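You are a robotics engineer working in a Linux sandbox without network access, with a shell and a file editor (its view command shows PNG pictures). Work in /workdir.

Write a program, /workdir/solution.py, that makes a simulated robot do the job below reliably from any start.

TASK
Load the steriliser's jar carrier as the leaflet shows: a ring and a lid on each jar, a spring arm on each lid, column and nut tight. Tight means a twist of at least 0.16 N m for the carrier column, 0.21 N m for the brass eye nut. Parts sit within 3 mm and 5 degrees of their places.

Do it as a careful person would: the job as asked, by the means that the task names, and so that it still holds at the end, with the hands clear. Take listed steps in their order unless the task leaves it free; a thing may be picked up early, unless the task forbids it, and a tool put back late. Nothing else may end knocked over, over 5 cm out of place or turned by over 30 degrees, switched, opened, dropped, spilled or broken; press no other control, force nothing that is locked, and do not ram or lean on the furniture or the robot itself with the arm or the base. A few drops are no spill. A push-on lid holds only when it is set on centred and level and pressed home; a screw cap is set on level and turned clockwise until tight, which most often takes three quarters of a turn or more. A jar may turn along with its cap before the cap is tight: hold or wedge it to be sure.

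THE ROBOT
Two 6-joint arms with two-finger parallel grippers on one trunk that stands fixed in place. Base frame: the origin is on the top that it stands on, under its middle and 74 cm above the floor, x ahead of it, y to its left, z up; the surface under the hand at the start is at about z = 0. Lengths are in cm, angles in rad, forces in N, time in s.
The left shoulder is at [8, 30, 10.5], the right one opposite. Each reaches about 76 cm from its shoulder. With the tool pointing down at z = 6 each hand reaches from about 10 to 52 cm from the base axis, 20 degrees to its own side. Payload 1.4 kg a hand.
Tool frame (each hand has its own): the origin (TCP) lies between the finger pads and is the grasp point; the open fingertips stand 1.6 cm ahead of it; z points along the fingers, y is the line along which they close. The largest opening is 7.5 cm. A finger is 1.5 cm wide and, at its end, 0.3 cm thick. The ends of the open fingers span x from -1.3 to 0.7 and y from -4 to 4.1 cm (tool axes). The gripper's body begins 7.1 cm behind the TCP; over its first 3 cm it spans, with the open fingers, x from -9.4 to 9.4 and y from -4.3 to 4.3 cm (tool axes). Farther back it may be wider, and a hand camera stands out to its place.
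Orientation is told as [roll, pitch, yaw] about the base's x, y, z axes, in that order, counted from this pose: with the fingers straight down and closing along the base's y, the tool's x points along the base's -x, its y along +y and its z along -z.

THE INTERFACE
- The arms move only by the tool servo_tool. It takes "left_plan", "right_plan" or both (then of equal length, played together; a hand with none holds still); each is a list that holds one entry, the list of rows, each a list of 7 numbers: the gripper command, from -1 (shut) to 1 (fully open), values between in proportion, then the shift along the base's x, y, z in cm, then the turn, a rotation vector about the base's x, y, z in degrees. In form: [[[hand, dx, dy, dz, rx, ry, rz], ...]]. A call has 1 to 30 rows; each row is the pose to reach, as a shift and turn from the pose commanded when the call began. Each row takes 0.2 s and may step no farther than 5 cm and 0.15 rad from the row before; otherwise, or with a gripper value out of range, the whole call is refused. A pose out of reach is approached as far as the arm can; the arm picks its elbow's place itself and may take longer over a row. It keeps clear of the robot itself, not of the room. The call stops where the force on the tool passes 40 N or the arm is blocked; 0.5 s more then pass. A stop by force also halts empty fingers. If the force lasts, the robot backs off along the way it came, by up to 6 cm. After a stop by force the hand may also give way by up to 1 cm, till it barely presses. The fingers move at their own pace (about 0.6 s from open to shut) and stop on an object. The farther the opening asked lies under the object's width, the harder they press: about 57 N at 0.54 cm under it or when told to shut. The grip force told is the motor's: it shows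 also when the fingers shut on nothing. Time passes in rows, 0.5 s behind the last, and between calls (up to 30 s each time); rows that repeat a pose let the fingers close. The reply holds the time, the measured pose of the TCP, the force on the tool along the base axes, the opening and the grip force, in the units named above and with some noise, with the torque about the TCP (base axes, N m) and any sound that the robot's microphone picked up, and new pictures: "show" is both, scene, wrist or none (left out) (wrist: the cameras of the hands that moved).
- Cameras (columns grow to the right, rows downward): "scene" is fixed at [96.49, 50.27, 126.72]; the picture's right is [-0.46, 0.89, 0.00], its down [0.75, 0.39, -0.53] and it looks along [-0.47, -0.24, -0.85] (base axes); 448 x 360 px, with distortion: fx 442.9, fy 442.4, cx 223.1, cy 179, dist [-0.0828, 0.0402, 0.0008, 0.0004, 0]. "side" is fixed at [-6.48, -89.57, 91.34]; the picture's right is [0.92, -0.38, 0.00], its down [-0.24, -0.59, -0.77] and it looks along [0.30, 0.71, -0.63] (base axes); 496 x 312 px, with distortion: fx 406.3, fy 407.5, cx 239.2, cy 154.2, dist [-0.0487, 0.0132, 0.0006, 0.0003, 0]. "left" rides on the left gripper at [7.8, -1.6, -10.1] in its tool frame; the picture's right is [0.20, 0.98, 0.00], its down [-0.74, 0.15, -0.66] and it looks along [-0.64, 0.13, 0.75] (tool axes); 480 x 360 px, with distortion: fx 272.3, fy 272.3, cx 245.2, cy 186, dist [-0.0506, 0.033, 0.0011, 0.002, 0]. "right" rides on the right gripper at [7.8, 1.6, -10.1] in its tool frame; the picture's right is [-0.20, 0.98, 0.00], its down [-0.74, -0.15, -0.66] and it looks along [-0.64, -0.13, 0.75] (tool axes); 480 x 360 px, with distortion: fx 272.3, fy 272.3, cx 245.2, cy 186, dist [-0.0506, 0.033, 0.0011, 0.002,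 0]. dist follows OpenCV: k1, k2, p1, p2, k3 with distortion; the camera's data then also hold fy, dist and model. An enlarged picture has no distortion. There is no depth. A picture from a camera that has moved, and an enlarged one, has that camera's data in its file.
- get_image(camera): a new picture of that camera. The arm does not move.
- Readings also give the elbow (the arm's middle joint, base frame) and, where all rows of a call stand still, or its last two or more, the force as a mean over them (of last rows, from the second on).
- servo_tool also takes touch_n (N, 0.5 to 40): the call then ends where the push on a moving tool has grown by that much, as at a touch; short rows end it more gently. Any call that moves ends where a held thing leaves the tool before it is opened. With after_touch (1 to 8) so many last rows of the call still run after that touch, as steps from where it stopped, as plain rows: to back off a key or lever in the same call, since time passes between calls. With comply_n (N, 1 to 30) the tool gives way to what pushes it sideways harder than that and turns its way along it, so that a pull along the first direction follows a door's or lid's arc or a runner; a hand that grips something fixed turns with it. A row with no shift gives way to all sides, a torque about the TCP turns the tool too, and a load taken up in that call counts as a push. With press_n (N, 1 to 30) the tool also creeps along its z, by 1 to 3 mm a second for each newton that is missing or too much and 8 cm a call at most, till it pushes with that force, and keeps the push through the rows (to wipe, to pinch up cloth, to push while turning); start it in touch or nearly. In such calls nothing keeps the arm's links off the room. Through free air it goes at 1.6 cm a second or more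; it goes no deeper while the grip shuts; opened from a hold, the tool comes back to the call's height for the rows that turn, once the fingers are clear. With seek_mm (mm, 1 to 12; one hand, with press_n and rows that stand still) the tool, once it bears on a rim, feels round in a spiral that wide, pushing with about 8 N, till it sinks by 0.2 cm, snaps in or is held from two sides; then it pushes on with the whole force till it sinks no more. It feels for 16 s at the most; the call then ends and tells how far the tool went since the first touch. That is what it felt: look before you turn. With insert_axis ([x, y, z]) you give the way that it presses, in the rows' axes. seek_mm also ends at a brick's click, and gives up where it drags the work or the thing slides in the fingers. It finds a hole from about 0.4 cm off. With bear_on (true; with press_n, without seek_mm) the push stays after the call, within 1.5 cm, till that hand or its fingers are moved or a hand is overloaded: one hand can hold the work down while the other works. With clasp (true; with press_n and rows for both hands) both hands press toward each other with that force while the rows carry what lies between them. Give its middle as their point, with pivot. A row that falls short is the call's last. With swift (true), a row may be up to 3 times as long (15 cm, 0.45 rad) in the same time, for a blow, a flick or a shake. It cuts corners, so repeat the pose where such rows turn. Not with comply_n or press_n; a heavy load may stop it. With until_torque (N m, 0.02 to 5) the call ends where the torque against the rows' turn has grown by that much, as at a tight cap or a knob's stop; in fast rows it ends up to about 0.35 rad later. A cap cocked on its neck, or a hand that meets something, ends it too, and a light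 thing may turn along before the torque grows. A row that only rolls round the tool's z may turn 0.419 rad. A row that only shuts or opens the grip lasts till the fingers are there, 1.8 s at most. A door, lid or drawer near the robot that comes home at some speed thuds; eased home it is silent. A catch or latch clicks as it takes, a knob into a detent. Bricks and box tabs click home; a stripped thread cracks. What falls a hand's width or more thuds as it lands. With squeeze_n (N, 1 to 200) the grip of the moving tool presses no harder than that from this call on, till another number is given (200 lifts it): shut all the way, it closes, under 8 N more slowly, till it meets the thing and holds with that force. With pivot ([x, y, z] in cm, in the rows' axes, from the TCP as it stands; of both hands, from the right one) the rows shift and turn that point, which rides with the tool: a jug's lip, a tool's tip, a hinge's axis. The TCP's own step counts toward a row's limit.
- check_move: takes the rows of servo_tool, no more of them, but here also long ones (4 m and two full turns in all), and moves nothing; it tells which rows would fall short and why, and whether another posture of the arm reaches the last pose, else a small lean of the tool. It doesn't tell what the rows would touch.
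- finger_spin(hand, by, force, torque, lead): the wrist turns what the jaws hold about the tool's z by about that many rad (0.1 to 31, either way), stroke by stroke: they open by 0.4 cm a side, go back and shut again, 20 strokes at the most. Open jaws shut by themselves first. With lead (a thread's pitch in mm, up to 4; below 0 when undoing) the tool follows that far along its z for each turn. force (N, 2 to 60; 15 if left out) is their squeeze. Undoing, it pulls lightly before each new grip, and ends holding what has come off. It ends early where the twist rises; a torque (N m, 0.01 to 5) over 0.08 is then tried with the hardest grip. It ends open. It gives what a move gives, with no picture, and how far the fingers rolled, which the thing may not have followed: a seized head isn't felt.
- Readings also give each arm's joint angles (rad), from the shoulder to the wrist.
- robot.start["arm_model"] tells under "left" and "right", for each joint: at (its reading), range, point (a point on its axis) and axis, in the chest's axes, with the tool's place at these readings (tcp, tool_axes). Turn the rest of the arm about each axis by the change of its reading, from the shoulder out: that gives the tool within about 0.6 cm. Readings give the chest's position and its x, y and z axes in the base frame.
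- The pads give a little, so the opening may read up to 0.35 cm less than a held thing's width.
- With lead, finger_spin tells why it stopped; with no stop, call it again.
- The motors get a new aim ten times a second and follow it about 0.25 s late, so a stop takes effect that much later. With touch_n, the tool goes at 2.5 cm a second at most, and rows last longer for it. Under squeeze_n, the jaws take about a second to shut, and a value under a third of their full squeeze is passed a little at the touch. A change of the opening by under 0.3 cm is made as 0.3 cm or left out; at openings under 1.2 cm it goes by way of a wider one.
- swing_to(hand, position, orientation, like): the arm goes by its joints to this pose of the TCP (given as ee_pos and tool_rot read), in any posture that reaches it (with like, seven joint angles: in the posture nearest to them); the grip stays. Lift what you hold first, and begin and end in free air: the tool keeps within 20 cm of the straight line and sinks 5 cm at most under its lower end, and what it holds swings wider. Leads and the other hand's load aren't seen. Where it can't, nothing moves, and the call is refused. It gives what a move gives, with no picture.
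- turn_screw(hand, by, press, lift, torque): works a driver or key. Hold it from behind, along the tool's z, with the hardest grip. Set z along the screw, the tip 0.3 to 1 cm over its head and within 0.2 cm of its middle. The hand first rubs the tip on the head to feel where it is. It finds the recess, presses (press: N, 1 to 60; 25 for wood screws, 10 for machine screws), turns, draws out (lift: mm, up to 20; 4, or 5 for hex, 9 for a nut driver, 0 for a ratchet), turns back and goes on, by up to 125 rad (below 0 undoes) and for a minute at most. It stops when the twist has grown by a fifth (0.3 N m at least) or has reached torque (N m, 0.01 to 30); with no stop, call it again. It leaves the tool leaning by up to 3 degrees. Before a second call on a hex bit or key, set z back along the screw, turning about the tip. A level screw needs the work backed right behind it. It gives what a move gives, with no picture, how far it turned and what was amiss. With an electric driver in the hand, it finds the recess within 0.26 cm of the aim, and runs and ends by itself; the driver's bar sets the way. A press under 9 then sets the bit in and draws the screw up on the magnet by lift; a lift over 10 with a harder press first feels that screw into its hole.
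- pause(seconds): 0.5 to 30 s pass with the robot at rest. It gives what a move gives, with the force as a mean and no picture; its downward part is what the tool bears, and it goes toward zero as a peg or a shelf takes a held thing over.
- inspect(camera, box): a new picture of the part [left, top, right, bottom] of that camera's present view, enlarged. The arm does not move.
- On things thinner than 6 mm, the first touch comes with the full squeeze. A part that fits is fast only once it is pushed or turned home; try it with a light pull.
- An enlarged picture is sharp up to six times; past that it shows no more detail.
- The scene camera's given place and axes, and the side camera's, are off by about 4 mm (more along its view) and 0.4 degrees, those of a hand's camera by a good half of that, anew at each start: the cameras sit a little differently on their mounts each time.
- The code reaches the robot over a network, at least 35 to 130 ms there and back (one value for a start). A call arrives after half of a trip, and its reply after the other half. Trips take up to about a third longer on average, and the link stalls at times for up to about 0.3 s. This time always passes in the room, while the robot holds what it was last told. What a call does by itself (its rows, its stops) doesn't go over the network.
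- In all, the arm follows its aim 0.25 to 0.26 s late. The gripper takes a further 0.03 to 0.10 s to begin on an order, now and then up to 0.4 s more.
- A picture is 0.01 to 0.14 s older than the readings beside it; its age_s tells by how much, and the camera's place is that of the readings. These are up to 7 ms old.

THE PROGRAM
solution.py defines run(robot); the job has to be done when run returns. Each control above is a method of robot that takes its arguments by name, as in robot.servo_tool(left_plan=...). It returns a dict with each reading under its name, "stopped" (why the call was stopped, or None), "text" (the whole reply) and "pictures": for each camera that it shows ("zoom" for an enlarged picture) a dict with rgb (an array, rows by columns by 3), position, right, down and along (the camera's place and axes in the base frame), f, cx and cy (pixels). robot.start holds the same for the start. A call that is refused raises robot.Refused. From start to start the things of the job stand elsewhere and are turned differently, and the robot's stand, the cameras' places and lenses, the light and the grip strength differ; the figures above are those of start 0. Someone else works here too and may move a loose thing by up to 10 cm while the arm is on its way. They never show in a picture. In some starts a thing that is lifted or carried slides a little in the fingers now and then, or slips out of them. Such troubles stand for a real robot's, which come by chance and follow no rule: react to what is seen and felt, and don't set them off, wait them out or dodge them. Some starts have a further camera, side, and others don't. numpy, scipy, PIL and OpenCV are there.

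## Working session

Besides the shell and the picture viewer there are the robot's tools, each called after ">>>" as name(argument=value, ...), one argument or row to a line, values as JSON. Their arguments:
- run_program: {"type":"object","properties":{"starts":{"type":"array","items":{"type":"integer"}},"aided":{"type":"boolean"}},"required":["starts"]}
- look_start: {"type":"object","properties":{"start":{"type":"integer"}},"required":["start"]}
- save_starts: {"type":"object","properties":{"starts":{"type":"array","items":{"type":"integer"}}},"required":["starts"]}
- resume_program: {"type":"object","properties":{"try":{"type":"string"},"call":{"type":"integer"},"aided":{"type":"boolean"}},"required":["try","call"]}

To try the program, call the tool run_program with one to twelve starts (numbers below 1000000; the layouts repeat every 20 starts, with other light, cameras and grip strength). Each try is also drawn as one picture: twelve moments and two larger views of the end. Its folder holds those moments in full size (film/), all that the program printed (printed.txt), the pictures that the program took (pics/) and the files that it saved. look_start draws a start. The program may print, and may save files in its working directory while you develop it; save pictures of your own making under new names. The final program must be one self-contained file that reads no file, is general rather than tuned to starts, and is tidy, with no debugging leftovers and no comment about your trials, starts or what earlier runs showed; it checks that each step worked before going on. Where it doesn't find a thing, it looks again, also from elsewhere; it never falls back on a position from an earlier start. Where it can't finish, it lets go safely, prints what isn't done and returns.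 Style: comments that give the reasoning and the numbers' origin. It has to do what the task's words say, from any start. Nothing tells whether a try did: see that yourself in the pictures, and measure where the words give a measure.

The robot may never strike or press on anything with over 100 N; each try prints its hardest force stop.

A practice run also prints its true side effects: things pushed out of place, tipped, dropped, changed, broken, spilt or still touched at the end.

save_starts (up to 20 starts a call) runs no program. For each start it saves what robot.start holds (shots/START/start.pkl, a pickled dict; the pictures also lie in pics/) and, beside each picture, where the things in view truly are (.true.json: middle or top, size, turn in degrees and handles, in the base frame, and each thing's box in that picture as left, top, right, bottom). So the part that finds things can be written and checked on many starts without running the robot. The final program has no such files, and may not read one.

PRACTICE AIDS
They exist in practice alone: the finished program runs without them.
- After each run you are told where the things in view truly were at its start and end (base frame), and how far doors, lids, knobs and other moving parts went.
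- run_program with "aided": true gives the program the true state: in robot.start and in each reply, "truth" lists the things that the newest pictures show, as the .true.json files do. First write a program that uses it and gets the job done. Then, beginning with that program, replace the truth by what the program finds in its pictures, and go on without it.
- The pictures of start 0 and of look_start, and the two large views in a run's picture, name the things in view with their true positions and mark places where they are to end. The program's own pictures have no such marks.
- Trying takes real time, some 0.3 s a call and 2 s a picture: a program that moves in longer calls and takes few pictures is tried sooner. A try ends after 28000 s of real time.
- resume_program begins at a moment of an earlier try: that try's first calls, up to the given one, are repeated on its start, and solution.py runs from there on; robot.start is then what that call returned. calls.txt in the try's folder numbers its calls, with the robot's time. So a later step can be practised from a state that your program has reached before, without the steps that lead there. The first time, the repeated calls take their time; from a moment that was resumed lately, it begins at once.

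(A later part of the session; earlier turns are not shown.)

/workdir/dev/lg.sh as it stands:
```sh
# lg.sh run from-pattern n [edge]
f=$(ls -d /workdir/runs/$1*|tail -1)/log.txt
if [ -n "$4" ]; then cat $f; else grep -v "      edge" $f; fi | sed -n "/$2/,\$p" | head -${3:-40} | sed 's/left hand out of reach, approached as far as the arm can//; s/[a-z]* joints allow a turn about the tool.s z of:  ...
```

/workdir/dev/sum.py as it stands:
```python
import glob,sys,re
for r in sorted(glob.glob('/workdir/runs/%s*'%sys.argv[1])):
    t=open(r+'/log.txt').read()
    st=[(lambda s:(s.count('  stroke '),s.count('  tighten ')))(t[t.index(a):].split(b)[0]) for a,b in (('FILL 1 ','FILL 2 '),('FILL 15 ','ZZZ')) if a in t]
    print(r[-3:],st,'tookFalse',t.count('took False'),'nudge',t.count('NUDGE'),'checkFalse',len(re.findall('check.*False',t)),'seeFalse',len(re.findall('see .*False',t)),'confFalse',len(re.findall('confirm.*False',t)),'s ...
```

>>> run_program(
  starts=[164,165,166,167,168,169,170,171,172,173,174,175],
  aided=true,
)

```text
start 164: the program ran to its end; ended at 2025 s after 1030 calls; force stops 0; side effects: none; picture: runs/059_start164/film.png
truly, at the start (base frame, cm): round carrier base middle [30.9, 32.6, 1.0], turned -7.0 degrees; small cherry jar middle [9.9, 64.4, 3.5], turned -107.0 degrees; rubber jar ring middle [20.9, 8.9, 1.8], turned -85.0 degrees; glass jar lid middle [30.8, -1.4, 1.5], turned 27.0 degrees; small cherry jar middle [22.6, 60.8, 4.3], turned 77.0 degrees; rubber jar ring middle [21.8, -0.6, 1.8], turned -85.0 degrees; glass jar lid middle [31.1, -11.2, 1.5], turned -112.0 degrees; small cherry jar middle [32.7, 68.3, 4.3], turned 5.0 degrees; rubber jar ring middle [22.6, -10.0, 1.8], turned -85.0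 degrees; glass jar lid middle [40.4, 12.6, 1.5], turned 81.0 degrees; small cherry jar middle [44.1, 70.5, 4.3], turned 18.0 degrees; rubber jar ring middle [29.9, 9.7, 1.8], turned -85.0 degrees; glass jar lid middle [44.0, 0.5, 1.5], turned 29.0 degrees; four-armed lid spring middle [36.7, 51.1, 1.5], turned -16.0 degrees; carrier column middle [14.6, 56.9, 1.5], turned -139.0 degrees; brass eye nut middle [40.6, -13.0, 2.2], turned 52.0 degrees
truly, at the end (base frame, cm): round carrier base middle [31.0, 32.6, 1.0], turned -7.0 degrees; small cherry jar middle [36.1, 36.6, 4.3], turned 176.0 degrees; rubber jar ring middle [36.1, 36.6, 6.9], turned 17.0 degrees; glass jar lid middle [34.8, 27.5, 7.7], turned 80.0 degrees; small cherry jar middle [34.9, 27.6, 4.3], turned -166.0 degrees; rubber jar ring middle [27.1, 37.7, 6.9], turned 125.0 degrees; glass jar lid middle [26.9, 37.6, 7.7], turned -106.0 degrees; small cherry jar middle [27.0, 37.7, 4.3], turned -154.0 degrees; rubber jar ring middle [26.0, 28.7, 6.9], turned -173.0 degrees; glass jar lid middle [36.0, 36.6, 7.7], turned -77.0 degrees; small cherry jar middle [25.9, 28.7, 4.3], turned 28.0 degrees; rubber jar ring middle [34.9, 27.6, 6.9], turned -11.0 degrees; glass jar lid middle [25.8, 28.7, 7.7], turned 83.0 degrees; four-armed lid spring middle [30.9, 32.6, 9.1], turned -51.0 degrees; carrier column middle [31.0, 32.6, 6.1], turned 36.0 degrees; brass eye nut middle [31.0, 32.7, 12.0], turned -24.0 degrees
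The carrier is loaded.

start 165: the program ran to its end; ended at 1918 s after 991 calls; force stops 0; side effects: none; picture: runs/059_start165/film.png
truly, at the start (base frame, cm): round carrier base middle [27.5, 29.6, 1.0], turned -89.0 degrees; small cherry jar middle [1.1, 64.2, 3.5], turned -106.0 degrees; rubber jar ring middle [21.7, 12.7, 1.8], turned -91.0 degrees; glass jar lid middle [28.7, 1.3, 1.5], turned -180.0 degrees; small cherry jar middle [12.6, 62.6, 3.5], turned 12.0 degrees; rubber jar ring middle [21.5, 3.2, 1.8], turned -91.0 degrees; glass jar lid middle [34.2, -10.4, 1.5], turned 144.0 degrees; small cherry jar middle [30.8, 70.5, 4.3], turned -90.0 degrees; rubber jar ring middle [21.4, -6.3, 1.8], turned -91.0 degrees; glass jar lid middle [39.7, 12.4, 1.5], turned -91.0 degrees; small cherry jar middle [39.8, 70.5, 4.3], turned -90.0 degrees; rubber jar ring middle [30.7, 12.5, 1.8], turned -91.0 degrees; glass jar lid middle [45.3, -3.9, 1.2], turned 73.0 degrees; four-armed lid spring middle [33.6, 46.5, 1.5], turned 75.0 degrees; carrier column middle [12.8, 49.5, 1.4], turned 91.0 degrees; brass eye nut middle [38.2, -3.6, 2.2], turned 24.0 degrees
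truly, at the end (base frame, cm): round carrier base middle [27.5, 29.7, 1.0], turned -90.0 degrees; small cherry jar middle [32.0, 34.1, 4.3], turned -2.0 degrees; rubber jar ring middle [32.2, 25.3, 6.9], turned -47.0 degrees; glass jar lid middle [32.1, 25.2, 7.7], turned -165.0 degrees; small cherry jar middle [32.1, 25.2, 4.3], turned 106.0 degrees; rubber jar ring middle [23.0, 25.1, 6.9], turned 75.0 degrees; glass jar lid middle [22.9, 25.1, 7.7], turned 109.0 degrees; small cherry jar middle [23.0, 25.1, 4.3], turned -157.0 degrees; rubber jar ring middle [23.0, 34.1, 6.9], turned 46.0 degrees; glass jar lid middle [31.9, 34.1, 7.7], turned -32.0 degrees; small cherry jar middle [22.9, 34.1, 4.3], turned 176.0 degrees; rubber jar ring middle [32.1, 34.1, 6.9], turned -44.0 degrees; glass jar lid middle [22.8, 34.1, 7.7], turned 71.0 degrees; four-armed lid spring middle [27.5, 29.6, 9.1], turned 135.0 degrees; carrier column middle [27.5, 29.7, 6.1], turned -123.0 degrees; brass eye nut middle [27.5, 29.7, 12.0], turned -23.0 degrees
The carrier is loaded.

start 166: the program ran to its end; ended at 1831 s after 956 calls; force stops 0; side effects: none; picture: runs/059_start166/film.png
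truly, at the start (base frame, cm): round carrier base middle [32.6, 12.2, 1.0], turned -92.0 degrees; small cherry jar middle [28.4, 53.8, 4.3], turned -169.0 degrees; rubber jar ring middle [27.4, -7.2, 1.8], turned -89.0 degrees; glass jar lid middle [35.9, -15.2, 1.5], turned -127.0 degrees; small cherry jar middle [21.3, 44.9, 3.9], turned 3.0 degrees; rubber jar ring middle [27.5, -16.7, 1.8], turned -89.0 degrees; glass jar lid middle [36.5, -30.2, 1.5], turned -85.0 degrees; small cherry jar middle [39.7, 48.8, 4.3], turned 14.0 degrees; rubber jar ring middle [27.7, -26.2, 1.8], turned -89.0 degrees; glass jar lid middle [47.5, -9.7, 1.5], turned -92.0 degrees; small cherry jar middle [47.8, 54.5, 4.3], turned -176.0 degrees; rubber jar ring middle [36.4, -7.1, 1.8], turned -89.0 degrees; glass jar lid middle [45.5, -16.4, 1.5], turned -89.0 degrees; four-armed lid spring middle [37.4, 29.3, 1.4], turned 104.0 degrees; carrier column middle [21.2, 31.8, 1.4], turned 126.0 degrees; brass eye nut middle [45.2, -33.2, 1.4], turned -99.0 degrees
truly, at the end (base frame, cm): round carrier base middle [32.6, 12.1, 1.0], turned -92.0 degrees; small cherry jar middle [37.3, 16.5, 4.3], turned -50.0 degrees; rubber jar ring middle [37.1, 7.5, 6.9], turned 122.0 degrees; glass jar lid middle [37.0, 7.6, 7.7], turned 168.0 degrees; small cherry jar middle [37.0, 7.5, 4.3], turned -142.0 degrees; rubber jar ring middle [27.9, 7.8, 6.9], turned -58.0 degrees; glass jar lid middle [28.2, 16.9, 7.7], turned -120.0 degrees; small cherry jar middle [28.0, 7.8, 4.3], turned 85.0 degrees; rubber jar ring middle [28.2, 16.9, 6.9], turned -79.0 degrees; glass jar lid middle [37.4, 16.6, 7.7], turned -128.0 degrees; small cherry jar middle [28.3, 16.9, 4.3], turned 75.0 degrees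; rubber jar ring middle [37.4, 16.6, 6.9], turned 22.0 degrees; glass jar lid middle [28.0, 7.9, 7.7], turned -42.0 degrees; four-armed lid spring middle [32.6, 12.1, 9.1], turned 132.0 degrees; carrier column middle [32.6, 12.1, 6.1], turned 74.0 degrees; brass eye nut middle [32.6, 12.1, 12.0], turned -165.0 degrees
The carrier is loaded.

start 167: the program ran to its end; ended at 3971 s after 2132 calls; force stops 0; side effects: none; picture: runs/059_start167/film.png
truly, at the start (base frame, cm): round carrier base middle [25.5, 21.5, 1.0], turned 179.0 degrees; small cherry jar middle [10.1, 67.3, 3.5], turned 81.0 degrees; rubber jar ring middle [26.8, 4.0, 1.8], turned -90.0 degrees; glass jar lid middle [36.8, -3.8, 1.5], turned 79.0 degrees; small cherry jar middle [25.4, 55.9, 4.3], turned 118.0 degrees; rubber jar ring middle [26.8, -5.5, 1.8], turned -90.0 degrees; glass jar lid middle [35.8, -15.0, 1.5], turned -90.0 degrees; small cherry jar middle [36.5, 64.8, 4.3], turned -90.0 degrees; rubber jar ring middle [26.8, -15.0, 1.8], turned -90.0 degrees; glass jar lid middle [44.8, 4.0, 1.5], turned -90.0 degrees; small cherry jar middle [47.4, 57.1, 4.3], turned -162.0 degrees; rubber jar ring middle [35.8, 4.0, 1.8], turned -90.0 degrees; glass jar lid middle [49.8, -8.0, 1.3], turned -55.0 degrees; four-armed lid spring middle [39.2, 42.8, 1.8], turned -3.0 degrees; carrier column middle [21.6, 43.9, 1.9], turned 120.0 degrees; brass eye nut middle [45.6, -20.8, 1.4], turned -150.0 degrees
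truly, at the end (base frame, cm): round carrier base middle [25.2, 21.6, 1.0], turned -180.0 degrees; small cherry jar middle [29.7, 26.1, 4.3], turned -99.0 degrees; rubber jar ring middle [29.9, 17.1, 7.0], turned -49.0 degrees; glass jar lid middle [36.8, -3.8, 1.5], turned 79.0 degrees; small cherry jar middle [29.8, 17.1, 4.3], turned -122.0 degrees; rubber jar ring middle [20.9, 17.0, 7.0], turned 108.0 degrees; glass jar lid middle [35.8, -15.0, 1.5], turned -90.0 degrees; small cherry jar middle [20.8, 17.0, 4.3], turned -85.0 degrees; rubber jar ring middle [25.8, 24.7, 3.4], turned -89.0 degrees; glass jar lid middle [44.8, 4.0, 1.5], turned -90.0 degrees; small cherry jar middle [20.7, 26.1, 4.3], turned 122.0 degrees; rubber jar ring middle [29.2, 26.2, 7.5], turned 78.0 degrees; glass jar lid middle [49.9, -8.0, 1.3], turned -55.0 degrees; four-armed lid spring middle [39.2, 42.8, 1.8], turned -3.0 degrees; carrier column middle [25.2, 21.6, 6.1], turned -121.0 degrees; brass eye nut middle [45.6, -20.8, 1.4], turned -150.0 degrees
the column is not where it was
the ring is not where it was
no hand can get the ring to its place
no hand can get the ring to its place
the ring is not where it was
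the ring is not where it was
the ring is not where it was
the ring is not where it was
no hand can get the ring to its place
no hand can get the ring to its place
no hand can get the ring to its place
Not done: no hand can get the ring to its place
On the carrier so far: column, jar, jar, jar, jar, ring, ring, ring

start 168: the program ran to its end; ended at 1862 s after 997 calls; force stops 0; side effects: none; picture: runs/059_start168/film.png
truly, at the start (base frame, cm): round carrier base middle [29.8, 23.0, 1.0], turned 8.0 degrees; small cherry jar middle [14.9, 69.0, 3.5], turned 68.0 degrees; rubber jar ring middle [26.8, 4.0, 1.8], turned -90.0 degrees; glass jar lid middle [35.3, -3.5, 1.5], turned 11.0 degrees; small cherry jar middle [23.8, 42.3, 4.3], turned -116.0 degrees; rubber jar ring middle [26.8, -5.5, 1.8], turned -90.0 degrees; glass jar lid middle [40.8, -18.7, 1.5], turned -172.0 degrees; small cherry jar middle [35.8, 65.5, 4.3], turned -90.0 degrees; rubber jar ring middle [26.8, -15.0, 1.8], turned -90.0 degrees; glass jar lid middle [47.4, 6.3, 1.5], turned -2.0 degrees; small cherry jar middle [47.3, 67.9, 4.3], turned 167.0 degrees; rubber jar ring middle [35.8, 4.0, 1.8], turned -90.0 degrees; glass jar lid middle [44.8, -5.5, 1.5], turned -90.0 degrees; four-armed lid spring middle [40.8, 46.1, 1.5], turned 70.0 degrees; carrier column middle [18.5, 53.8, 1.4], turned -135.0 degrees; brass eye nut middle [42.6, -11.9, 2.2], turned 155.0 degrees
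truly, at the end (base frame, cm): round carrier base middle [29.9, 23.0, 1.0], turned 7.0 degrees; small cherry jar middle [33.8, 28.1, 4.3], turned 117.0 degrees; rubber jar ring middle [34.9, 19.2, 6.9], turned 10.0 degrees; glass jar lid middle [34.8, 19.2, 7.7], turned 68.0 degrees; small cherry jar middle [34.9, 19.2, 4.3], turned 161.0 degrees; rubber jar ring middle [25.9, 18.0, 6.9], turned 95.0 degrees; glass jar lid middle [24.8, 27.0, 7.7], turned -138.0 degrees; small cherry jar middle [25.9, 18.0, 4.3], turned 158.0 degrees; rubber jar ring middle [24.9, 27.0, 6.9], turned 121.0 degrees; glass jar lid middle [33.7, 28.1, 7.7], turned 122.0 degrees; small cherry jar middle [24.8, 27.0, 4.3], turned 80.0 degrees; rubber jar ring middle [33.9, 28.2, 6.9], turned -61.0 degrees; glass jar lid middle [25.9, 18.0, 7.7], turned -7.0 degrees; four-armed lid spring middle [29.9, 22.9, 9.1], turned 54.0 degrees; carrier column middle [29.9, 23.0, 6.1], turned 173.0 degrees; brass eye nut middle [29.9, 23.0, 12.0], turned 84.0 degrees
the jar is not where it was
the left arm cannot reach along its way
The carrier is loaded.

start 169: the program ran to its end; ended at 1910 s after 1020 calls; force stops 0; side effects: none; picture: runs/059_start169/film.png
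truly, at the start (base frame, cm): round carrier base middle [28.1, 14.2, 1.0], turned 167.0 degrees; small cherry jar middle [24.9, 55.8, 4.3], turned 4.0 degrees; rubber jar ring middle [27.9, -6.0, 1.8], turned -91.0 degrees; glass jar lid middle [36.6, -15.7, 1.5], turned -91.0 degrees; small cherry jar middle [17.3, 33.1, 3.5], turned 140.0 degrees; rubber jar ring middle [27.6, -15.5, 1.8], turned -91.0 degrees; glass jar lid middle [38.9, -23.6, 1.5], turned 13.0 degrees; small cherry jar middle [35.8, 55.5, 4.3], turned -90.0 degrees; rubber jar ring middle [27.4, -25.0, 1.8], turned -91.0 degrees; glass jar lid middle [45.9, -6.4, 1.5], turned -91.0 degrees; small cherry jar middle [44.8, 55.5, 4.3], turned -90.0 degrees; rubber jar ring middle [36.9, -6.2, 1.8], turned -91.0 degrees; glass jar lid middle [44.2, -15.4, 1.5], turned 99.0 degrees; four-armed lid spring middle [40.3, 40.0, 2.5], turned -45.0 degrees; carrier column middle [25.2, 40.7, 2.0], turned 109.0 degrees; brass eye nut middle [45.3, -33.6, 1.4], turned 98.0 degrees
truly, at the end (base frame, cm): round carrier base middle [28.2, 14.2, 1.0], turned 167.0 degrees; small cherry jar middle [33.6, 17.6, 4.3], turned 122.0 degrees; rubber jar ring middle [31.6, 8.7, 6.9], turned -152.0 degrees; glass jar lid middle [33.5, 17.6, 7.7], turned 16.0 degrees; small cherry jar middle [31.6, 8.8, 4.3], turned 70.0 degrees; rubber jar ring middle [22.7, 10.7, 6.9], turned -148.0 degrees; glass jar lid middle [24.8, 19.7, 7.7], turned 42.0 degrees; small cherry jar middle [22.7, 10.8, 4.3], turned 139.0 degrees; rubber jar ring middle [24.7, 19.5, 6.9], turned -70.0 degrees; glass jar lid middle [31.5, 8.8, 7.7], turned -119.0 degrees; small cherry jar middle [24.8, 19.6, 4.3], turned 148.0 degrees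; rubber jar ring middle [33.7, 17.5, 6.9], turned -120.0 degrees; glass jar lid middle [22.6, 10.8, 7.7], turned 159.0 degrees; four-armed lid spring middle [28.2, 14.1, 9.1], turned -58.0 degrees; carrier column middle [28.2, 14.2, 6.1], turned 37.0 degrees; brass eye nut middle [28.2, 14.2, 12.0], turned 156.0 degrees
The carrier is loaded.

start 170: the program ran to its end; ended at 1854 s after 981 calls; force stops 0; side effects: none; picture: runs/059_start170/film.png
truly, at the start (base frame, cm): round carrier base middle [25.8, 24.6, 1.0], turned -95.0 degrees; small cherry jar middle [19.2, 65.9, 4.3], turned 12.0 degrees; rubber jar ring middle [21.7, 3.8, 1.8], turned -94.0 degrees; glass jar lid middle [30.0, -6.3, 1.5], turned -94.0 degrees; small cherry jar middle [21.8, 56.5, 4.3], turned -90.0 degrees; rubber jar ring middle [21.0, -5.7, 1.8], turned -94.0 degrees; glass jar lid middle [29.0, -19.2, 1.5], turned 147.0 degrees; small cherry jar middle [27.5, 64.6, 4.3], turned 130.0 degrees; rubber jar ring middle [20.4, -15.2, 1.8], turned -94.0 degrees; glass jar lid middle [39.6, 2.5, 1.5], turned -94.0 degrees; small cherry jar middle [39.8, 65.5, 4.3], turned -90.0 degrees; rubber jar ring middle [30.7, 3.1, 1.8], turned -94.0 degrees; glass jar lid middle [40.8, -10.6, 1.5], turned 0.0 degrees; four-armed lid spring middle [35.3, 40.6, 1.5], turned 52.0 degrees; carrier column middle [8.2, 47.5, 1.4], turned 177.0 degrees; brass eye nut middle [41.8, -18.0, 2.2], turned 99.0 degrees
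truly, at the end (base frame, cm): round carrier base middle [25.9, 24.7, 1.0], turned -96.0 degrees; small cherry jar middle [30.9, 28.7, 4.3], turned -161.0 degrees; rubber jar ring middle [30.1, 19.8, 6.9], turned -31.0 degrees; glass jar lid middle [30.1, 19.8, 7.7], turned -43.0 degrees; small cherry jar middle [30.0, 19.8, 4.3], turned -159.0 degrees; rubber jar ring middle [21.1, 20.7, 6.9], turned 146.0 degrees; glass jar lid middle [21.8, 29.6, 7.7], turned 141.0 degrees; small cherry jar middle [21.0, 20.7, 4.3], turned 61.0 degrees; rubber jar ring middle [22.0, 29.6, 6.9], turned 9.0 degrees; glass jar lid middle [30.9, 28.7, 7.7], turned -42.0 degrees; small cherry jar middle [21.9, 29.6, 4.3], turned -160.0 degrees; rubber jar ring middle [31.0, 28.7, 6.9], turned 130.0 degrees; glass jar lid middle [21.0, 20.7, 7.7], turned 56.0 degrees; four-armed lid spring middle [26.0, 24.6, 9.1], turned 40.0 degrees; carrier column middle [25.9, 24.7, 6.1], turned -141.0 degrees; brass eye nut middle [25.9, 24.7, 12.0], turned 72.0 degrees
The carrier is loaded.

start 171: the program ran to its end; ended at 2088 s after 1083 calls; force stops 0; side effects: none; picture: runs/059_start171/film.png
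truly, at the start (base frame, cm): round carrier base middle [27.2, 13.9, 1.0], turned -177.0 degrees; small cherry jar middle [23.8, 48.8, 4.3], turned -122.0 degrees; rubber jar ring middle [26.8, -6.0, 1.8], turned -90.0 degrees; glass jar lid middle [35.8, -15.5, 1.5], turned -90.0 degrees; small cherry jar middle [17.6, 32.1, 3.5], turned -98.0 degrees; rubber jar ring middle [26.8, -15.5, 1.8], turned -90.0 degrees; glass jar lid middle [41.6, -26.1, 1.5], turned -137.0 degrees; small cherry jar middle [39.4, 56.3, 4.3], turned 159.0 degrees; rubber jar ring middle [26.8, -25.0, 1.8], turned -90.0 degrees; glass jar lid middle [44.8, -6.0, 1.5], turned -90.0 degrees; small cherry jar middle [48.3, 56.3, 4.3], turned 46.0 degrees; rubber jar ring middle [35.8, -6.0, 1.8], turned -90.0 degrees; glass jar lid middle [47.3, -14.2, 1.5], turned 28.0 degrees; four-armed lid spring middle [41.0, 35.5, 2.1], turned -96.0 degrees; carrier column middle [26.5, 32.2, 2.2], turned 110.0 degrees; brass eye nut middle [50.5, -27.9, 1.4], turned -4.0 degrees
truly, at the end (base frame, cm): round carrier base middle [27.3, 13.8, 1.0], turned -178.0 degrees; small cherry jar middle [31.7, 18.5, 4.3], turned 164.0 degrees; rubber jar ring middle [32.1, 9.5, 6.9], turned 91.0 degrees; glass jar lid middle [31.7, 18.4, 7.7], turned -39.0 degrees; small cherry jar middle [32.0, 9.5, 4.3], turned 174.0 degrees; rubber jar ring middle [23.1, 9.0, 6.9], turned -170.0 degrees; glass jar lid middle [22.7, 18.2, 7.7], turned -40.0 degrees; small cherry jar middle [23.1, 9.1, 4.3], turned 31.0 degrees; rubber jar ring middle [22.8, 18.1, 6.9], turned -105.0 degrees; glass jar lid middle [31.9, 9.6, 7.7], turned -117.0 degrees; small cherry jar middle [22.7, 18.1, 4.3], turned -51.0 degrees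; rubber jar ring middle [31.8, 18.5, 6.9], turned 120.0 degrees; glass jar lid middle [23.1, 9.1, 7.7], turned 43.0 degrees; four-armed lid spring middle [27.4, 13.7, 9.1], turned 49.0 degrees; carrier column middle [27.3, 13.8, 6.1], turned 154.0 degrees; brass eye nut middle [27.3, 13.8, 12.0], turned -68.0 degrees
the jar is not where it was
the lid is not where it was
the lid is not where it was
The carrier is loaded.

start 172: the program ran to its end; ended at 2013 s after 1038 calls; force stops 0; side effects: none; picture: runs/059_start172/film.png
truly, at the start (base frame, cm): round carrier base middle [33.2, 11.3, 1.0], turned -87.0 degrees; small cherry jar middle [27.8, 56.1, 4.3], turned -91.0 degrees; rubber jar ring middle [26.8, -6.0, 1.8], turned -90.0 degrees; glass jar lid middle [35.8, -15.5, 1.5], turned -90.0 degrees; small cherry jar middle [18.1, 42.3, 3.5], turned -173.0 degrees; rubber jar ring middle [26.8, -15.5, 1.8], turned -90.0 degrees; glass jar lid middle [35.3, -28.2, 1.5], turned -139.0 degrees; small cherry jar middle [36.8, 56.0, 4.3], turned -91.0 degrees; rubber jar ring middle [26.8, -25.0, 1.8], turned -90.0 degrees; glass jar lid middle [45.8, -3.9, 1.5], turned 79.0 degrees; small cherry jar middle [47.1, 61.4, 4.1], turned -99.0 degrees; rubber jar ring middle [35.8, -6.0, 1.8], turned -90.0 degrees; glass jar lid middle [46.8, -18.5, 1.5], turned 127.0 degrees; four-armed lid spring middle [39.1, 35.6, 1.5], turned -50.0 degrees; carrier column middle [23.2, 32.5, 2.1], turned 74.0 degrees; brass eye nut middle [47.3, -30.2, 2.2], turned -46.0 degrees
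truly, at the end (base frame, cm): round carrier base middle [33.3, 11.3, 1.0], turned -87.0 degrees; small cherry jar middle [37.6, 15.9, 4.3], turned 3.0 degrees; rubber jar ring middle [38.0, 6.8, 6.9], turned 119.0 degrees; glass jar lid middle [37.5, 15.9, 7.7], turned -165.0 degrees; small cherry jar middle [38.0, 6.9, 4.3], turned 10.0 degrees; rubber jar ring middle [29.1, 6.5, 6.9], turned 57.0 degrees; glass jar lid middle [28.5, 15.5, 7.7], turned -137.0 degrees; small cherry jar middle [29.0, 6.5, 4.3], turned 124.0 degrees; rubber jar ring middle [28.5, 15.6, 6.9], turned -34.0 degrees; glass jar lid middle [37.9, 6.8, 7.7], turned 54.0 degrees; small cherry jar middle [28.5, 15.5, 4.3], turned 141.0 degrees; rubber jar ring middle [37.5, 15.8, 6.9], turned -13.0 degrees; glass jar lid middle [28.9, 6.5, 7.7], turned -167.0 degrees; four-armed lid spring middle [33.2, 11.2, 9.1], turned -42.0 degrees; carrier column middle [33.3, 11.3, 6.1], turned 76.0 degrees; brass eye nut middle [33.3, 11.3, 12.0], turned 164.0 degrees
the ring is not where it was
The carrier is loaded.

start 173: the program ran to its end; ended at 1933 s after 1026 calls; force stops 0; side effects: none; picture: runs/059_start173/film.png
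truly, at the start (base frame, cm): round carrier base middle [32.5, 19.8, 1.0], turned -101.0 degrees; small cherry jar middle [7.5, 46.2, 3.5], turned -117.0 degrees; rubber jar ring middle [27.6, -1.7, 1.8], turned -92.0 degrees; glass jar lid middle [36.9, -18.1, 1.5], turned 6.0 degrees; small cherry jar middle [27.5, 38.1, 4.3], turned -97.0 degrees; rubber jar ring middle [27.3, -11.2, 1.8], turned -92.0 degrees; glass jar lid middle [48.6, -10.0, 1.5], turned -25.0 degrees; small cherry jar middle [35.3, 51.2, 4.3], turned 7.0 degrees; rubber jar ring middle [26.9, -20.7, 1.8], turned -92.0 degrees; glass jar lid middle [44.7, -0.2, 1.5], turned -93.0 degrees; small cherry jar middle [35.9, 60.4, 4.3], turned -81.0 degrees; rubber jar ring middle [36.6, -2.0, 1.8], turned -92.0 degrees; glass jar lid middle [50.7, -21.0, 1.2], turned 1.0 degrees; four-armed lid spring middle [39.7, 36.3, 1.5], turned 3.0 degrees; carrier column middle [18.7, 40.1, 1.4], turned -135.0 degrees; brass eye nut middle [34.7, -26.2, 2.2], turned -53.0 degrees
truly, at the end (base frame, cm): round carrier base middle [32.6, 19.7, 1.0], turned -101.0 degrees; small cherry jar middle [36.1, 14.5, 4.3], turned 97.0 degrees; rubber jar ring middle [36.2, 14.4, 6.9], turned 12.0 degrees; glass jar lid middle [37.7, 23.3, 7.7], turned 118.0 degrees; small cherry jar middle [37.8, 23.3, 4.3], turned 40.0 degrees; rubber jar ring middle [27.3, 16.1, 6.9], turned 124.0 degrees; glass jar lid middle [27.2, 16.2, 7.7], turned 11.0 degrees; small cherry jar middle [27.3, 16.2, 4.3], turned -77.0 degrees; rubber jar ring middle [29.0, 25.1, 6.9], turned -50.0 degrees; glass jar lid middle [36.1, 14.5, 7.7], turned -107.0 degrees; small cherry jar middle [29.0, 25.0, 4.3], turned -1.0 degrees;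 rubber jar ring middle [37.9, 23.3, 6.9], turned -178.0 degrees; glass jar lid middle [28.9, 25.0, 7.7], turned -177.0 degrees; four-armed lid spring middle [32.5, 19.7, 9.1], turned -56.0 degrees; carrier column middle [32.6, 19.7, 6.1], turned -103.0 degrees; brass eye nut middle [32.6, 19.7, 12.0], turned -96.0 degrees
the lid is not where it was
The carrier is loaded.

start 174: the program ran to its end; ended at 1939 s after 1035 calls; force stops 0; side effects: none; picture: runs/059_start174/film.png
truly, at the start (base frame, cm): round carrier base middle [22.8, 30.0, 1.0], turned -90.0 degrees; small cherry jar middle [14.0, 71.0, 4.3], turned 129.0 degrees; rubber jar ring middle [17.1, 10.3, 1.8], turned -95.0 degrees; glass jar lid middle [25.2, 0.1, 1.5], turned -95.0 degrees; small cherry jar middle [12.4, 57.6, 4.3], turned 17.0 degrees; rubber jar ring middle [16.3, 0.9, 1.8], turned -95.0 degrees; glass jar lid middle [26.6, -11.2, 1.5], turned -129.0 degrees; small cherry jar middle [25.8, 70.5, 4.3], turned -90.0 degrees; rubber jar ring middle [15.4, -8.6, 1.8], turned -95.0 degrees; glass jar lid middle [34.3, 14.6, 1.3], turned -73.0 degrees; small cherry jar middle [34.8, 70.5, 4.3], turned -90.0 degrees; rubber jar ring middle [26.1, 9.5, 1.8], turned -95.0 degrees; glass jar lid middle [38.9, -12.3, 1.2], turned -146.0 degrees; four-armed lid spring middle [31.8, 45.4, 1.4], turned 3.0 degrees; carrier column middle [7.1, 47.6, 1.3], turned 163.0 degrees; brass eye nut middle [23.0, 14.8, 1.4], turned -5.0 degrees
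truly, at the end (base frame, cm): round carrier base middle [23.3, 30.4, 1.0], turned -96.0 degrees; small cherry jar middle [27.3, 25.4, 4.3], turned -84.0 degrees; rubber jar ring middle [28.2, 34.4, 6.9], turned 43.0 degrees; glass jar lid middle [27.3, 25.4, 7.7], turned -131.0 degrees; small cherry jar middle [28.1, 34.4, 4.3], turned 97.0 degrees; rubber jar ring middle [19.2, 35.4, 6.9], turned -53.0 degrees; glass jar lid middle [19.2, 35.4, 7.7], turned -95.0 degrees; small cherry jar middle [19.2, 35.3, 4.3], turned -160.0 degrees; rubber jar ring middle [18.4, 26.4, 6.9], turned 105.0 degrees; glass jar lid middle [28.2, 34.3, 7.7], turned 41.0 degrees; small cherry jar middle [18.4, 26.4, 4.3], turned 70.0 degrees; rubber jar ring middle [27.4, 25.3, 6.9], turned -7.0 degrees; glass jar lid middle [18.4, 26.4, 7.7], turned -165.0 degrees; four-armed lid spring middle [23.3, 30.3, 9.1], turned 40.0 degrees; carrier column middle [23.3, 30.4, 6.1], turned 22.0 degrees; brass eye nut middle [23.3, 30.4, 12.0], turned -60.0 degrees
The carrier is loaded.

start 175: the program ran to its end; ended at 2010 s after 1047 calls; force stops 0; side effects: none; picture: runs/059_start175/film.png
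truly, at the start (base frame, cm): round carrier base middle [21.3, 12.6, 1.0], turned -92.0 degrees; small cherry jar middle [4.9, 44.1, 3.5], turned 153.0 degrees; rubber jar ring middle [26.6, -4.9, 1.8], turned -89.0 degrees; glass jar lid middle [35.3, -12.2, 1.5], turned 14.0 degrees; small cherry jar middle [17.1, 42.4, 3.5], turned -63.0 degrees; rubber jar ring middle [26.9, -14.4, 1.8], turned -89.0 degrees; glass jar lid middle [38.9, -27.6, 1.5], turned 155.0 degrees; small cherry jar middle [30.6, 57.0, 4.3], turned 173.0 degrees; rubber jar ring middle [27.1, -23.9, 1.8], turned -89.0 degrees; glass jar lid middle [44.3, 0.5, 1.5], turned -124.0 degrees; small cherry jar middle [48.0, 52.6, 4.3], turned 11.0 degrees; rubber jar ring middle [35.6, -4.7, 1.8], turned -89.0 degrees; glass jar lid middle [44.9, -13.9, 1.5], turned -89.0 degrees; four-armed lid spring middle [40.8, 34.1, 1.5], turned -25.0 degrees; carrier column middle [19.2, 34.0, 1.4], turned -126.0 degrees; brass eye nut middle [47.5, -22.1, 2.2], turned 54.0 degrees
truly, at the end (base frame, cm): round carrier base middle [21.3, 12.5, 1.0], turned -92.0 degrees; small cherry jar middle [25.6, 7.8, 4.3], turned 73.0 degrees; rubber jar ring middle [25.5, 7.7, 6.9], turned -136.0 degrees; glass jar lid middle [16.6, 8.2, 7.7], turned -50.0 degrees; small cherry jar middle [16.6, 8.1, 4.3], turned 86.0 degrees; rubber jar ring middle [25.9, 16.7, 6.9], turned -107.0 degrees; glass jar lid middle [17.0, 17.1, 7.7], turned 75.0 degrees; small cherry jar middle [25.9, 16.8, 4.3], turned -141.0 degrees; rubber jar ring middle [17.1, 17.2, 6.9], turned -148.0 degrees; glass jar lid middle [25.5, 7.8, 7.7], turned -38.0 degrees; small cherry jar middle [17.0, 17.2, 4.3], turned -64.0 degrees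; rubber jar ring middle [16.7, 8.1, 6.9], turned -125.0 degrees; glass jar lid middle [25.9, 16.7, 7.7], turned -110.0 degrees; four-armed lid spring middle [21.2, 12.5, 9.1], turned -138.0 degrees; carrier column middle [21.3, 12.5, 6.1], turned -77.0 degrees; brass eye nut middle [21.3, 12.5, 12.0], turned 46.0 degrees
the ring is not where it was
The carrier is loaded.
```

```bash
cd /workdir; python3 dev/sum.py 059 | cut -c1-260; bash dev/lg.sh 059_start167 "FILL 8" 400 | grep -v "plate \|under" | cut -c1-140 | head -120
```

```text
164 [(7, 1), (9, 4)] tookFalse 0 nudge 0 checkFalse 0 seeFalse 0 confFalse 0 survey 1 cal 2 guard 0 stops 0 []
165 [(7, 1), (8, 3)] tookFalse 1 nudge 0 checkFalse 0 seeFalse 0 confFalse 0 survey 1 cal 2 guard 0 stops 0 []
166 [(7, 1), (8, 2)] tookFalse 0 nudge 0 checkFalse 0 seeFalse 0 confFalse 0 survey 1 cal 2 guard 0 stops 0 []
167 [(7, 1)] tookFalse 0 nudge 0 checkFalse 0 seeFalse 4 confFalse 53 survey 11 cal 2 guard 0 stops 0 ['lower Lost the column is not where it was', 'hook Lost the ring is not where it was', 'take Lost the ring is not where it was', 'take Lost the ring is not w
168 [(7, 1), (8, 3)] tookFalse 0 nudge 0 checkFalse 0 seeFalse 0 confFalse 0 survey 1 cal 2 guard 0 stops 0 ['take Lost the jar is not where it was', 'line Failed the left arm cannot reach along its way']
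169 [(7, 1), (9, 2)] tookFalse 0 nudge 1 checkFalse 1 seeFalse 0 confFalse 0 survey 1 cal 2 guard 5 stops 0 []
170 [(7, 1), (8, 3)] tookFalse 0 nudge 0 checkFalse 0 seeFalse 0 confFalse 0 survey 1 cal 2 guard 0 stops 0 []
171 [(7, 1), (8, 3)] tookFalse 0 nudge 0 checkFalse 0 seeFalse 2 confFalse 2 survey 1 cal 2 guard 0 stops 0 ['take Lost the jar is not where it was', 'set_down Lost the lid is not where it was', 'take Lost the lid is not where it was']
172 [(7, 1), (9, 3)] tookFalse 0 nudge 0 checkFalse 0 seeFalse 0 confFalse 0 survey 1 cal 2 guard 0 stops 0 ['take Lost the ring is not where it was']
173 [(7, 1), (8, 3)] tookFalse 0 nudge 0 checkFalse 1 seeFalse 0 confFalse 0 survey 1 cal 2 guard 0 stops 0 ['line Lost the lid is not where it was']
174 [(7, 1), (8, 3)] tookFalse 1 nudge 0 checkFalse 1 seeFalse 0 confFalse 0 survey 1 cal 3 guard 0 stops 0 []
175 [(7, 1), (9, 3)] tookFalse 1 nudge 0 checkFalse 0 seeFalse 0 confFalse 0 survey 1 cal 2 guard 0 stops 0 ['take Lost the ring is not where it was']
#554 v147 FILL 8 ring t=1044.3
#554 v147 take left ring [27.42 -5.68 1.73] lean 0 tool z [-.01 0. -1.]
#557 v148 see ring True .88 moved [.05 .11 .16] .7deg tilt .2 err [-.08 -.07 .09] tt 0
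#559 v149 see ring True .88 moved [-.06 -.03 .02] .1deg tilt .2 err [-.14 -.1 .11] tt 0
#562 v149 shut w .56 gf 11.8 miss [.01 .05 .06] F [-1.6 1.7 -.8] [-1.6 1.5 -.7] dt 1.9
#564 v150 see ring held True .88 moved [-.07 -.02 .05] .2deg tilt .2 err [-.07 -.03 .07] tt 1
#564 v150 took True w .58 [.07 .03 -0.]
#564 v150 put ring
#570 v153 see ring held True .73 moved [-.09 -.07 .03] .1deg tilt 15.3 err [-.01 .06 -0.] tt 16
#576 v153 lowered None [.14 -.07 .89] [.4 -1.2 .3]
#581 v155 see ring True .69 moved [.22 -.07 -.07] .2deg tilt .2 err [0. .02 -.17] tt 0
#581 v155 check ring True off [.19 -.12 -.05] [-.19 .02 -0.]
#581 v155 FILL 9 ring t=1086.8
#581 v155 take left ring [27.43 -15.29 1.83] lean 20 tool z [.24 -.25 -.94]
#584 v156 see ring True .87 moved [-.1 .2 .2] .6deg tilt .6 err [-.26 -.08 .23] tt 0
#586 v157 see ring True .87 moved [.01 -0. .02] .1deg tilt .5 err [-.25 -.09 .25] tt 0
#590 v157 shut w .49 gf 12.3 miss [.22 .13 .22] F [.1 -1.2 1.3] [-2.3 4.9 -.6] dt 2.4
#592 v158 see ring held True .87 moved [.03 -.13 .06] 2.1deg tilt 2.1 err [-.22 -.03 .25] tt 2
#592 v158 took True w .49 [.07 -.06 .11]
#592 v158 put ring
#594 v158 [servo_tool stopped: stopped in row 11 (left hand): the held thing left the tool; the commanded pose is now the measured one]
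#594 v158 !! hook Lost the ring is not where it was
#594 v158 SEARCH ring [21.89 26.14 12.17]
#608 v164 confirm ring False .10 [29.83 25.83 1.38] moved 1.9 tilt .7 err [2.98 1.34 -2.02] tt 116
#610 v165 confirm ring False .32 [31.34 24.83 3.25] moved 4.4 tilt 14.9 err [.59 -1.08 -3.75] tt 0
#610 v165 SURVEY
#657 v186 confirm ring False .31 [31.78 24.46 2.89] moved 5.2 tilt 16.7 err [1.03 -1.45 -4.11] tt 0
#659 v187 confirm ring False .27 [29.99 16.69 2.66] moved 2.3 tilt 15.0 err [-.79 -.31 -4.34] tt 0
#661 v188 confirm ring False .29 [32.51 25. 2.96] moved 2.4 tilt 13.3 err [1.76 -.91 -4.04] tt 0
#663 v189 confirm ring False .35 [20.67 15.33 3.28] moved 2.6 tilt 13.2 err [-1.11 -1.65 -3.72] tt 0
#711 v210 confirm ring True .54 [30.81 17. 6.83] moved 2.6 tilt 5.0 err [.04 -.01 -.17] tt 0
#713 v211 confirm ring False .30 [29.8 24.7 3.28] moved 2.6 tilt 13.9 err [2.95 .21 -.12] tt 116
#715 v212 confirm ring False .32 [32.59 25.32 3.3] moved 2.2 tilt 12.5 err [1.84 -.59 -3.7] tt 0
#717 v213 confirm ring False .39 [31.7 23.8 2.35] moved 5.1 tilt 13.4 err [4.85 -.7 -1.05] tt 116
#764 v234 confirm ring False .37 [32.17 25.72 2.52] moved 5.2 tilt 14.3 err [1.42 -.19 -4.48] tt 0
#766 v235 confirm ring False .13 [32.19 26.63 3.92] moved 1.7 tilt 12.7 err [1.45 .72 -3.08] tt 0
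#768 v236 confirm ring False .28 [31.7 27.25 3.1] moved 2.6 tilt 8.2 err [.96 1.34 -3.9] tt 0
#768 v236 SURVEY
#814 v257 confirm ring False .37 [31.43 24.57 2.89] moved 4.8 tilt 21.1 err [.69 -1.34 -4.11] tt 0
#816 v258 confirm ring False .32 [31.26 24.73 3.45] moved 3.1 tilt 21.8 err [.52 -1.18 -3.55] tt 0
#863 v279 confirm ring False .36 [31.27 24.82 3.19] moved 4.3 tilt 22.4 err [.52 -1.09 -3.81] tt 0
#865 v280 confirm ring True .68 [30.8 16.98 6.96] moved 3.3 tilt 4.1 err [.02 -.03 -.04] tt 0
#912 v301 confirm ring True .44 [27.15 24.72 3.35] moved .5 tilt 27.9 err [.3 .22 -.05] tt 116
#912 v301 take left ring [27.15 24.72 3.35] lean 40 tool z [-.03 -.69 -.72]
#915 v302 see ring False .03 moved [0. 0. 0.] .0deg tilt 27.9 err [.3 .22 -.05] tt 116
#915 v302 !! take Lost the ring is not where it was
#915 v302 SEARCH ring [27.15 24.72 3.35]
#928 v308 confirm ring False .40 [27.21 25.09 2.38] moved .7 tilt 27.3 err [.35 .59 -1.02] tt 116
#928 v308 SURVEY
#976 v329 confirm ring False .33 [29.86 15.81 3.46] moved 2.8 tilt 20.6 err [-.92 -1.2 -3.54] tt 0
#978 v330 confirm ring False .35 [31.23 24.75 3.41] moved 4.3 tilt 19.2 err [.48 -1.16 -3.59] tt 0
#1025 v351 confirm ring False .34 [31.45 24.5 2.76] moved 4.8 tilt 23.9 err [.7 -1.41 -4.24] tt 0
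#1027 v352 confirm ring False .30 [29.8 15.63 2.78] moved 3.1 tilt 22.6 err [-.98 -1.38 -4.22] tt 0
#1075 v373 confirm ring False .38 [27.16 25.14 2.33] moved 1.2 tilt 27.8 err [.31 .64 -1.07] tt 116
#1077 v374 confirm ring True .78 [30.73 16.93 6.92] moved 3.5 tilt .7 err [-.05 -.07 -.08] tt 0
#1079 v375 confirm ring False .28 [32.39 26.11 3.33] moved .8 tilt 9.9 err [1.65 .21 -3.67] tt 0
#1079 v375 SURVEY
#1126 v396 confirm ring False .30 [32.88 26.4 2.74] moved .9 tilt 18.6 err [2.14 .49 -4.26] tt 0
#1128 v397 confirm ring True .79 [30.8 16.98 7.01] moved 3.2 tilt .8 err [.02 -.03 .01] tt 0
#1130 v398 confirm ring False .35 [31.29 24.76 3.11] moved 4.4 tilt 24.4 err [.54 -1.15 -3.89] tt 0
#1132 v399 confirm ring True .47 [21.75 16.91 6.96] moved 3.2 tilt 11.9 err [-.02 -.06 -.04] tt 0
#1179 v420 confirm ring True .49 [27.15 24.72 3.43] moved .6 tilt 21.3 err [.3 .23 .03] tt 116
#1179 v420 take left ring [27.15 24.72 3.43] lean 30 tool z [.23 -.64 -.74]
#1182 v421 see ring False .04 moved [0. 0. 0.] .0deg tilt 21.3 err [.3 .23 .03] tt 116
#1182 v421 !! take Lost the ring is not where it was
#1182 v421 SEARCH ring [27.15 24.72 3.43]
#1195 v427 confirm ring True .41 [31.7 26.86 2.57] moved 5.5 tilt 14.8 err [.95 .95 -4.43] tt 0
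#1195 v427 take left ring [31.7 26.86 2.57] lean 30 tool z [.16 -.63 -.76]
#1198 v428 see ring False .03 moved [0. 0. 0.] .0deg tilt 14.8 err [.95 .95 -4.43] tt 0
#1198 v428 !! take Lost the ring is not where it was
#1198 v428 SEARCH ring [31.7 26.86 2.57]
#1211 v434 confirm ring False .10 [27.74 25.86 .82] moved 2.4 tilt 11.6 err [.89 1.37 -2.58] tt 116
#1211 v434 SURVEY
#1259 v455 confirm ring False .32 [28.23 16.03 2.92] moved 3.9 tilt 16.8 err [-2.54 -.98 -4.08] tt 0
#1261 v456 confirm ring False .32 [31.27 24.56 2.64] moved 4.7 tilt 22.5 err [4.41 .07 -.76] tt 116
#1263 v457 confirm ring False .30 [32.04 25.59 2.97] moved 2.1 tilt 26.0 err [1.29 -.32 -4.03] tt 0
#1310 v478 confirm ring False .30 [29.22 26.87 2.8] moved 3.6 tilt 23.3 err [2.36 2.37 -.6] tt 116
#1312 v479 confirm ring False .28 [20.79 18.27 1.74] moved .7 tilt 2.2 err [-.99 1.29 -5.26] tt 0
#1314 v480 confirm ring False .34 [27.3 25.58 1.05] moved .7 tilt 25.7 err [.45 1.08 -2.35] tt 116
#1361 v501 confirm ring True .44 [32.16 26.3 2.53] moved 4.5 tilt 14.5 err [1.42 .4 -4.47] tt 0
#1361 v501 take left ring [32.16 26.3 2.53] lean 30 tool z [-.33 -.39 -.86]
#1364 v502 see ring False .04 moved [0. 0. 0.] .0deg tilt 14.5 err [1.52 .4 -4.47] tt 0
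#1364 v502 !! take Lost the ring is not where it was
#1364 v502 SEARCH ring [32.16 26.3 2.53]
#1377 v508 confirm ring True .42 [26.5 23.95 2.49] moved 4.7 tilt 12.6 err [.05 -.74 -.91] tt 116
#1379 v509 confirm ring False .03 [33.5 16.15 2.67] moved .5 tilt 25.9 err [2.92 -.96 -4.33] tt 0
#1379 v509 SURVEY
#1427 v530 confirm ring False .39 [28.99 16.83 3.54] moved 3.4 tilt 18.0 err [-1.59 -.27 -3.46] tt 0
#1429 v531 confirm ring False .07 [26.93 25.27 1.36] moved .5 tilt 13.5 err [.47 .58 -2.04] tt 116
#1431 v532 confirm ring False .30 [34.71 20.23 2.64] moved 7.9 tilt 13.5 err [4.13 3.12 -4.36] tt 0
#1478 v553 confirm ring False .33 [23.24 17.6 3.29] moved .6 tilt 16.0 err [1.66 .63 -3.71] tt 0
#1480 v554 confirm ring True .49 [30.61 27.81 2.55] moved 4.4 tilt 16.1 err [.76 1.6 -4.95] tt 15
#1482 v555 confirm ring False .32 [32.01 18.24 3.58] moved 2.6 tilt 13.5 err [1.43 1.13 -3.42] tt 0
#1529 v576 confirm ring False .29 [30.62 25.63 3.02] moved 4.3 tilt 4.3 err [4.17 .94 -.38] tt 116
#1531 v577 confirm ring True .48 [21.61 16.89 6.84] moved 2.9 tilt 7.5 err [.03 -.08 -.16] tt 0
#1531 v577 SURVEY
#1578 v598 confirm ring False .33 [31.99 18.24 3.63] moved 2.4 tilt 12.8 err [1.41 1.13 -3.37] tt 0
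#1580 v599 confirm ring True .50 [30.47 27.82 2.68] moved 4.6 tilt 17.1 err [.62 1.62 -4.82] tt 15
#1627 v620 confirm ring False .07 [26.99 24.95 2.4] moved .4 tilt 13.1 err [.53 .26 -1.] tt 116
#1629 v621 confirm ring False .29 [30.23 23.15 2.83] moved 4.8 tilt 20.5 err [3.78 -1.54 -.57] tt 116
#1677 v642 confirm ring False .35 [28.82 16.98 3.23] moved 3.0 tilt 20.6 err [-1.76 -.13 -3.77] tt 0
#1679 v643 confirm ring False .27 [29.04 25.45 2.97] moved 2.7 tilt 18.7 err [2.59 .76 -.43] tt 116
#1679 v643 SURVEY
#1726 v664 confirm ring True .42 [30.68 27.93 2.59] moved 4.6 tilt 13.2 err [.83 1.73 -4.91] tt 15
#1773 v685 confirm ring False .26 [30.82 14.85 2.53] moved 3.8 tilt 11.7 err [.24 -2.26 -4.47] tt 0
#1775 v686 confirm ring False .34 [20.25 15.53 2.54] moved 2.4 tilt 26.7 err [-1.33 -1.45 -4.46] tt 0
#1777 v687 confirm ring False .30 [29.13 25.52 3.2] moved 3.0 tilt 19.5 err [2.68 .83 -.2] tt 116
#1823 v708 confirm ring True .48 [30.58 27.95 2.65] moved 4.5 tilt 17.4 err [.73 1.75 -4.85] tt 15
#1825 v709 confirm ring False .32 [22.37 18.56 3.16] moved 2.0 tilt 21.8 err [.79 1.59 -3.84] tt 0
#1825 v709 SURVEY
#1873 v730 confirm ring False .34 [32.02 18.25 3.67] moved 2.4 tilt 13.3 err [1.44 1.14 -3.33] tt 0
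#1875 v731 confirm ring True .40 [30.49 28.26 2.74] moved 5.6 tilt 13.4 err [.64 2.05 -4.76] tt 15
#1922 v752 confirm ring True .50 [30.56 27.79 2.66] moved 5.6 tilt 16.9 err [.71 1.58 -4.84] tt 15
#1924 v753 confirm ring False .32 [31.93 18.21 3.53] moved 2.6 tilt 13.2 err [1.35 1.11 -3.47] tt 0
#1971 v774 confirm ring True .43 [26.74 24.9 3.23] moved .7 tilt 37.2 err [.29 .21 -.17] tt 116
#1973 v775 confirm ring False .36 [31.92 18.09 3.7] moved 2.7 tilt 14.1 err [1.34 .98 -3.3] tt 0
#1975 v776 confirm ring False .01 [34.25 26.94 2.49] moved .9 tilt 8.5 err [4.4 .74 -5.01] tt 15
#1977 v777 confirm ring False .29 [27.08 26.5 2.88] moved 4.7 tilt 10.9 err [.63 1.81 -.52] tt 116
#1977 v777 SURVEY
#2024 v798 confirm ring True .47 [26.51 24.7 3.62] moved .7 tilt 13.8 err [.05 .01 .22] tt 116
```

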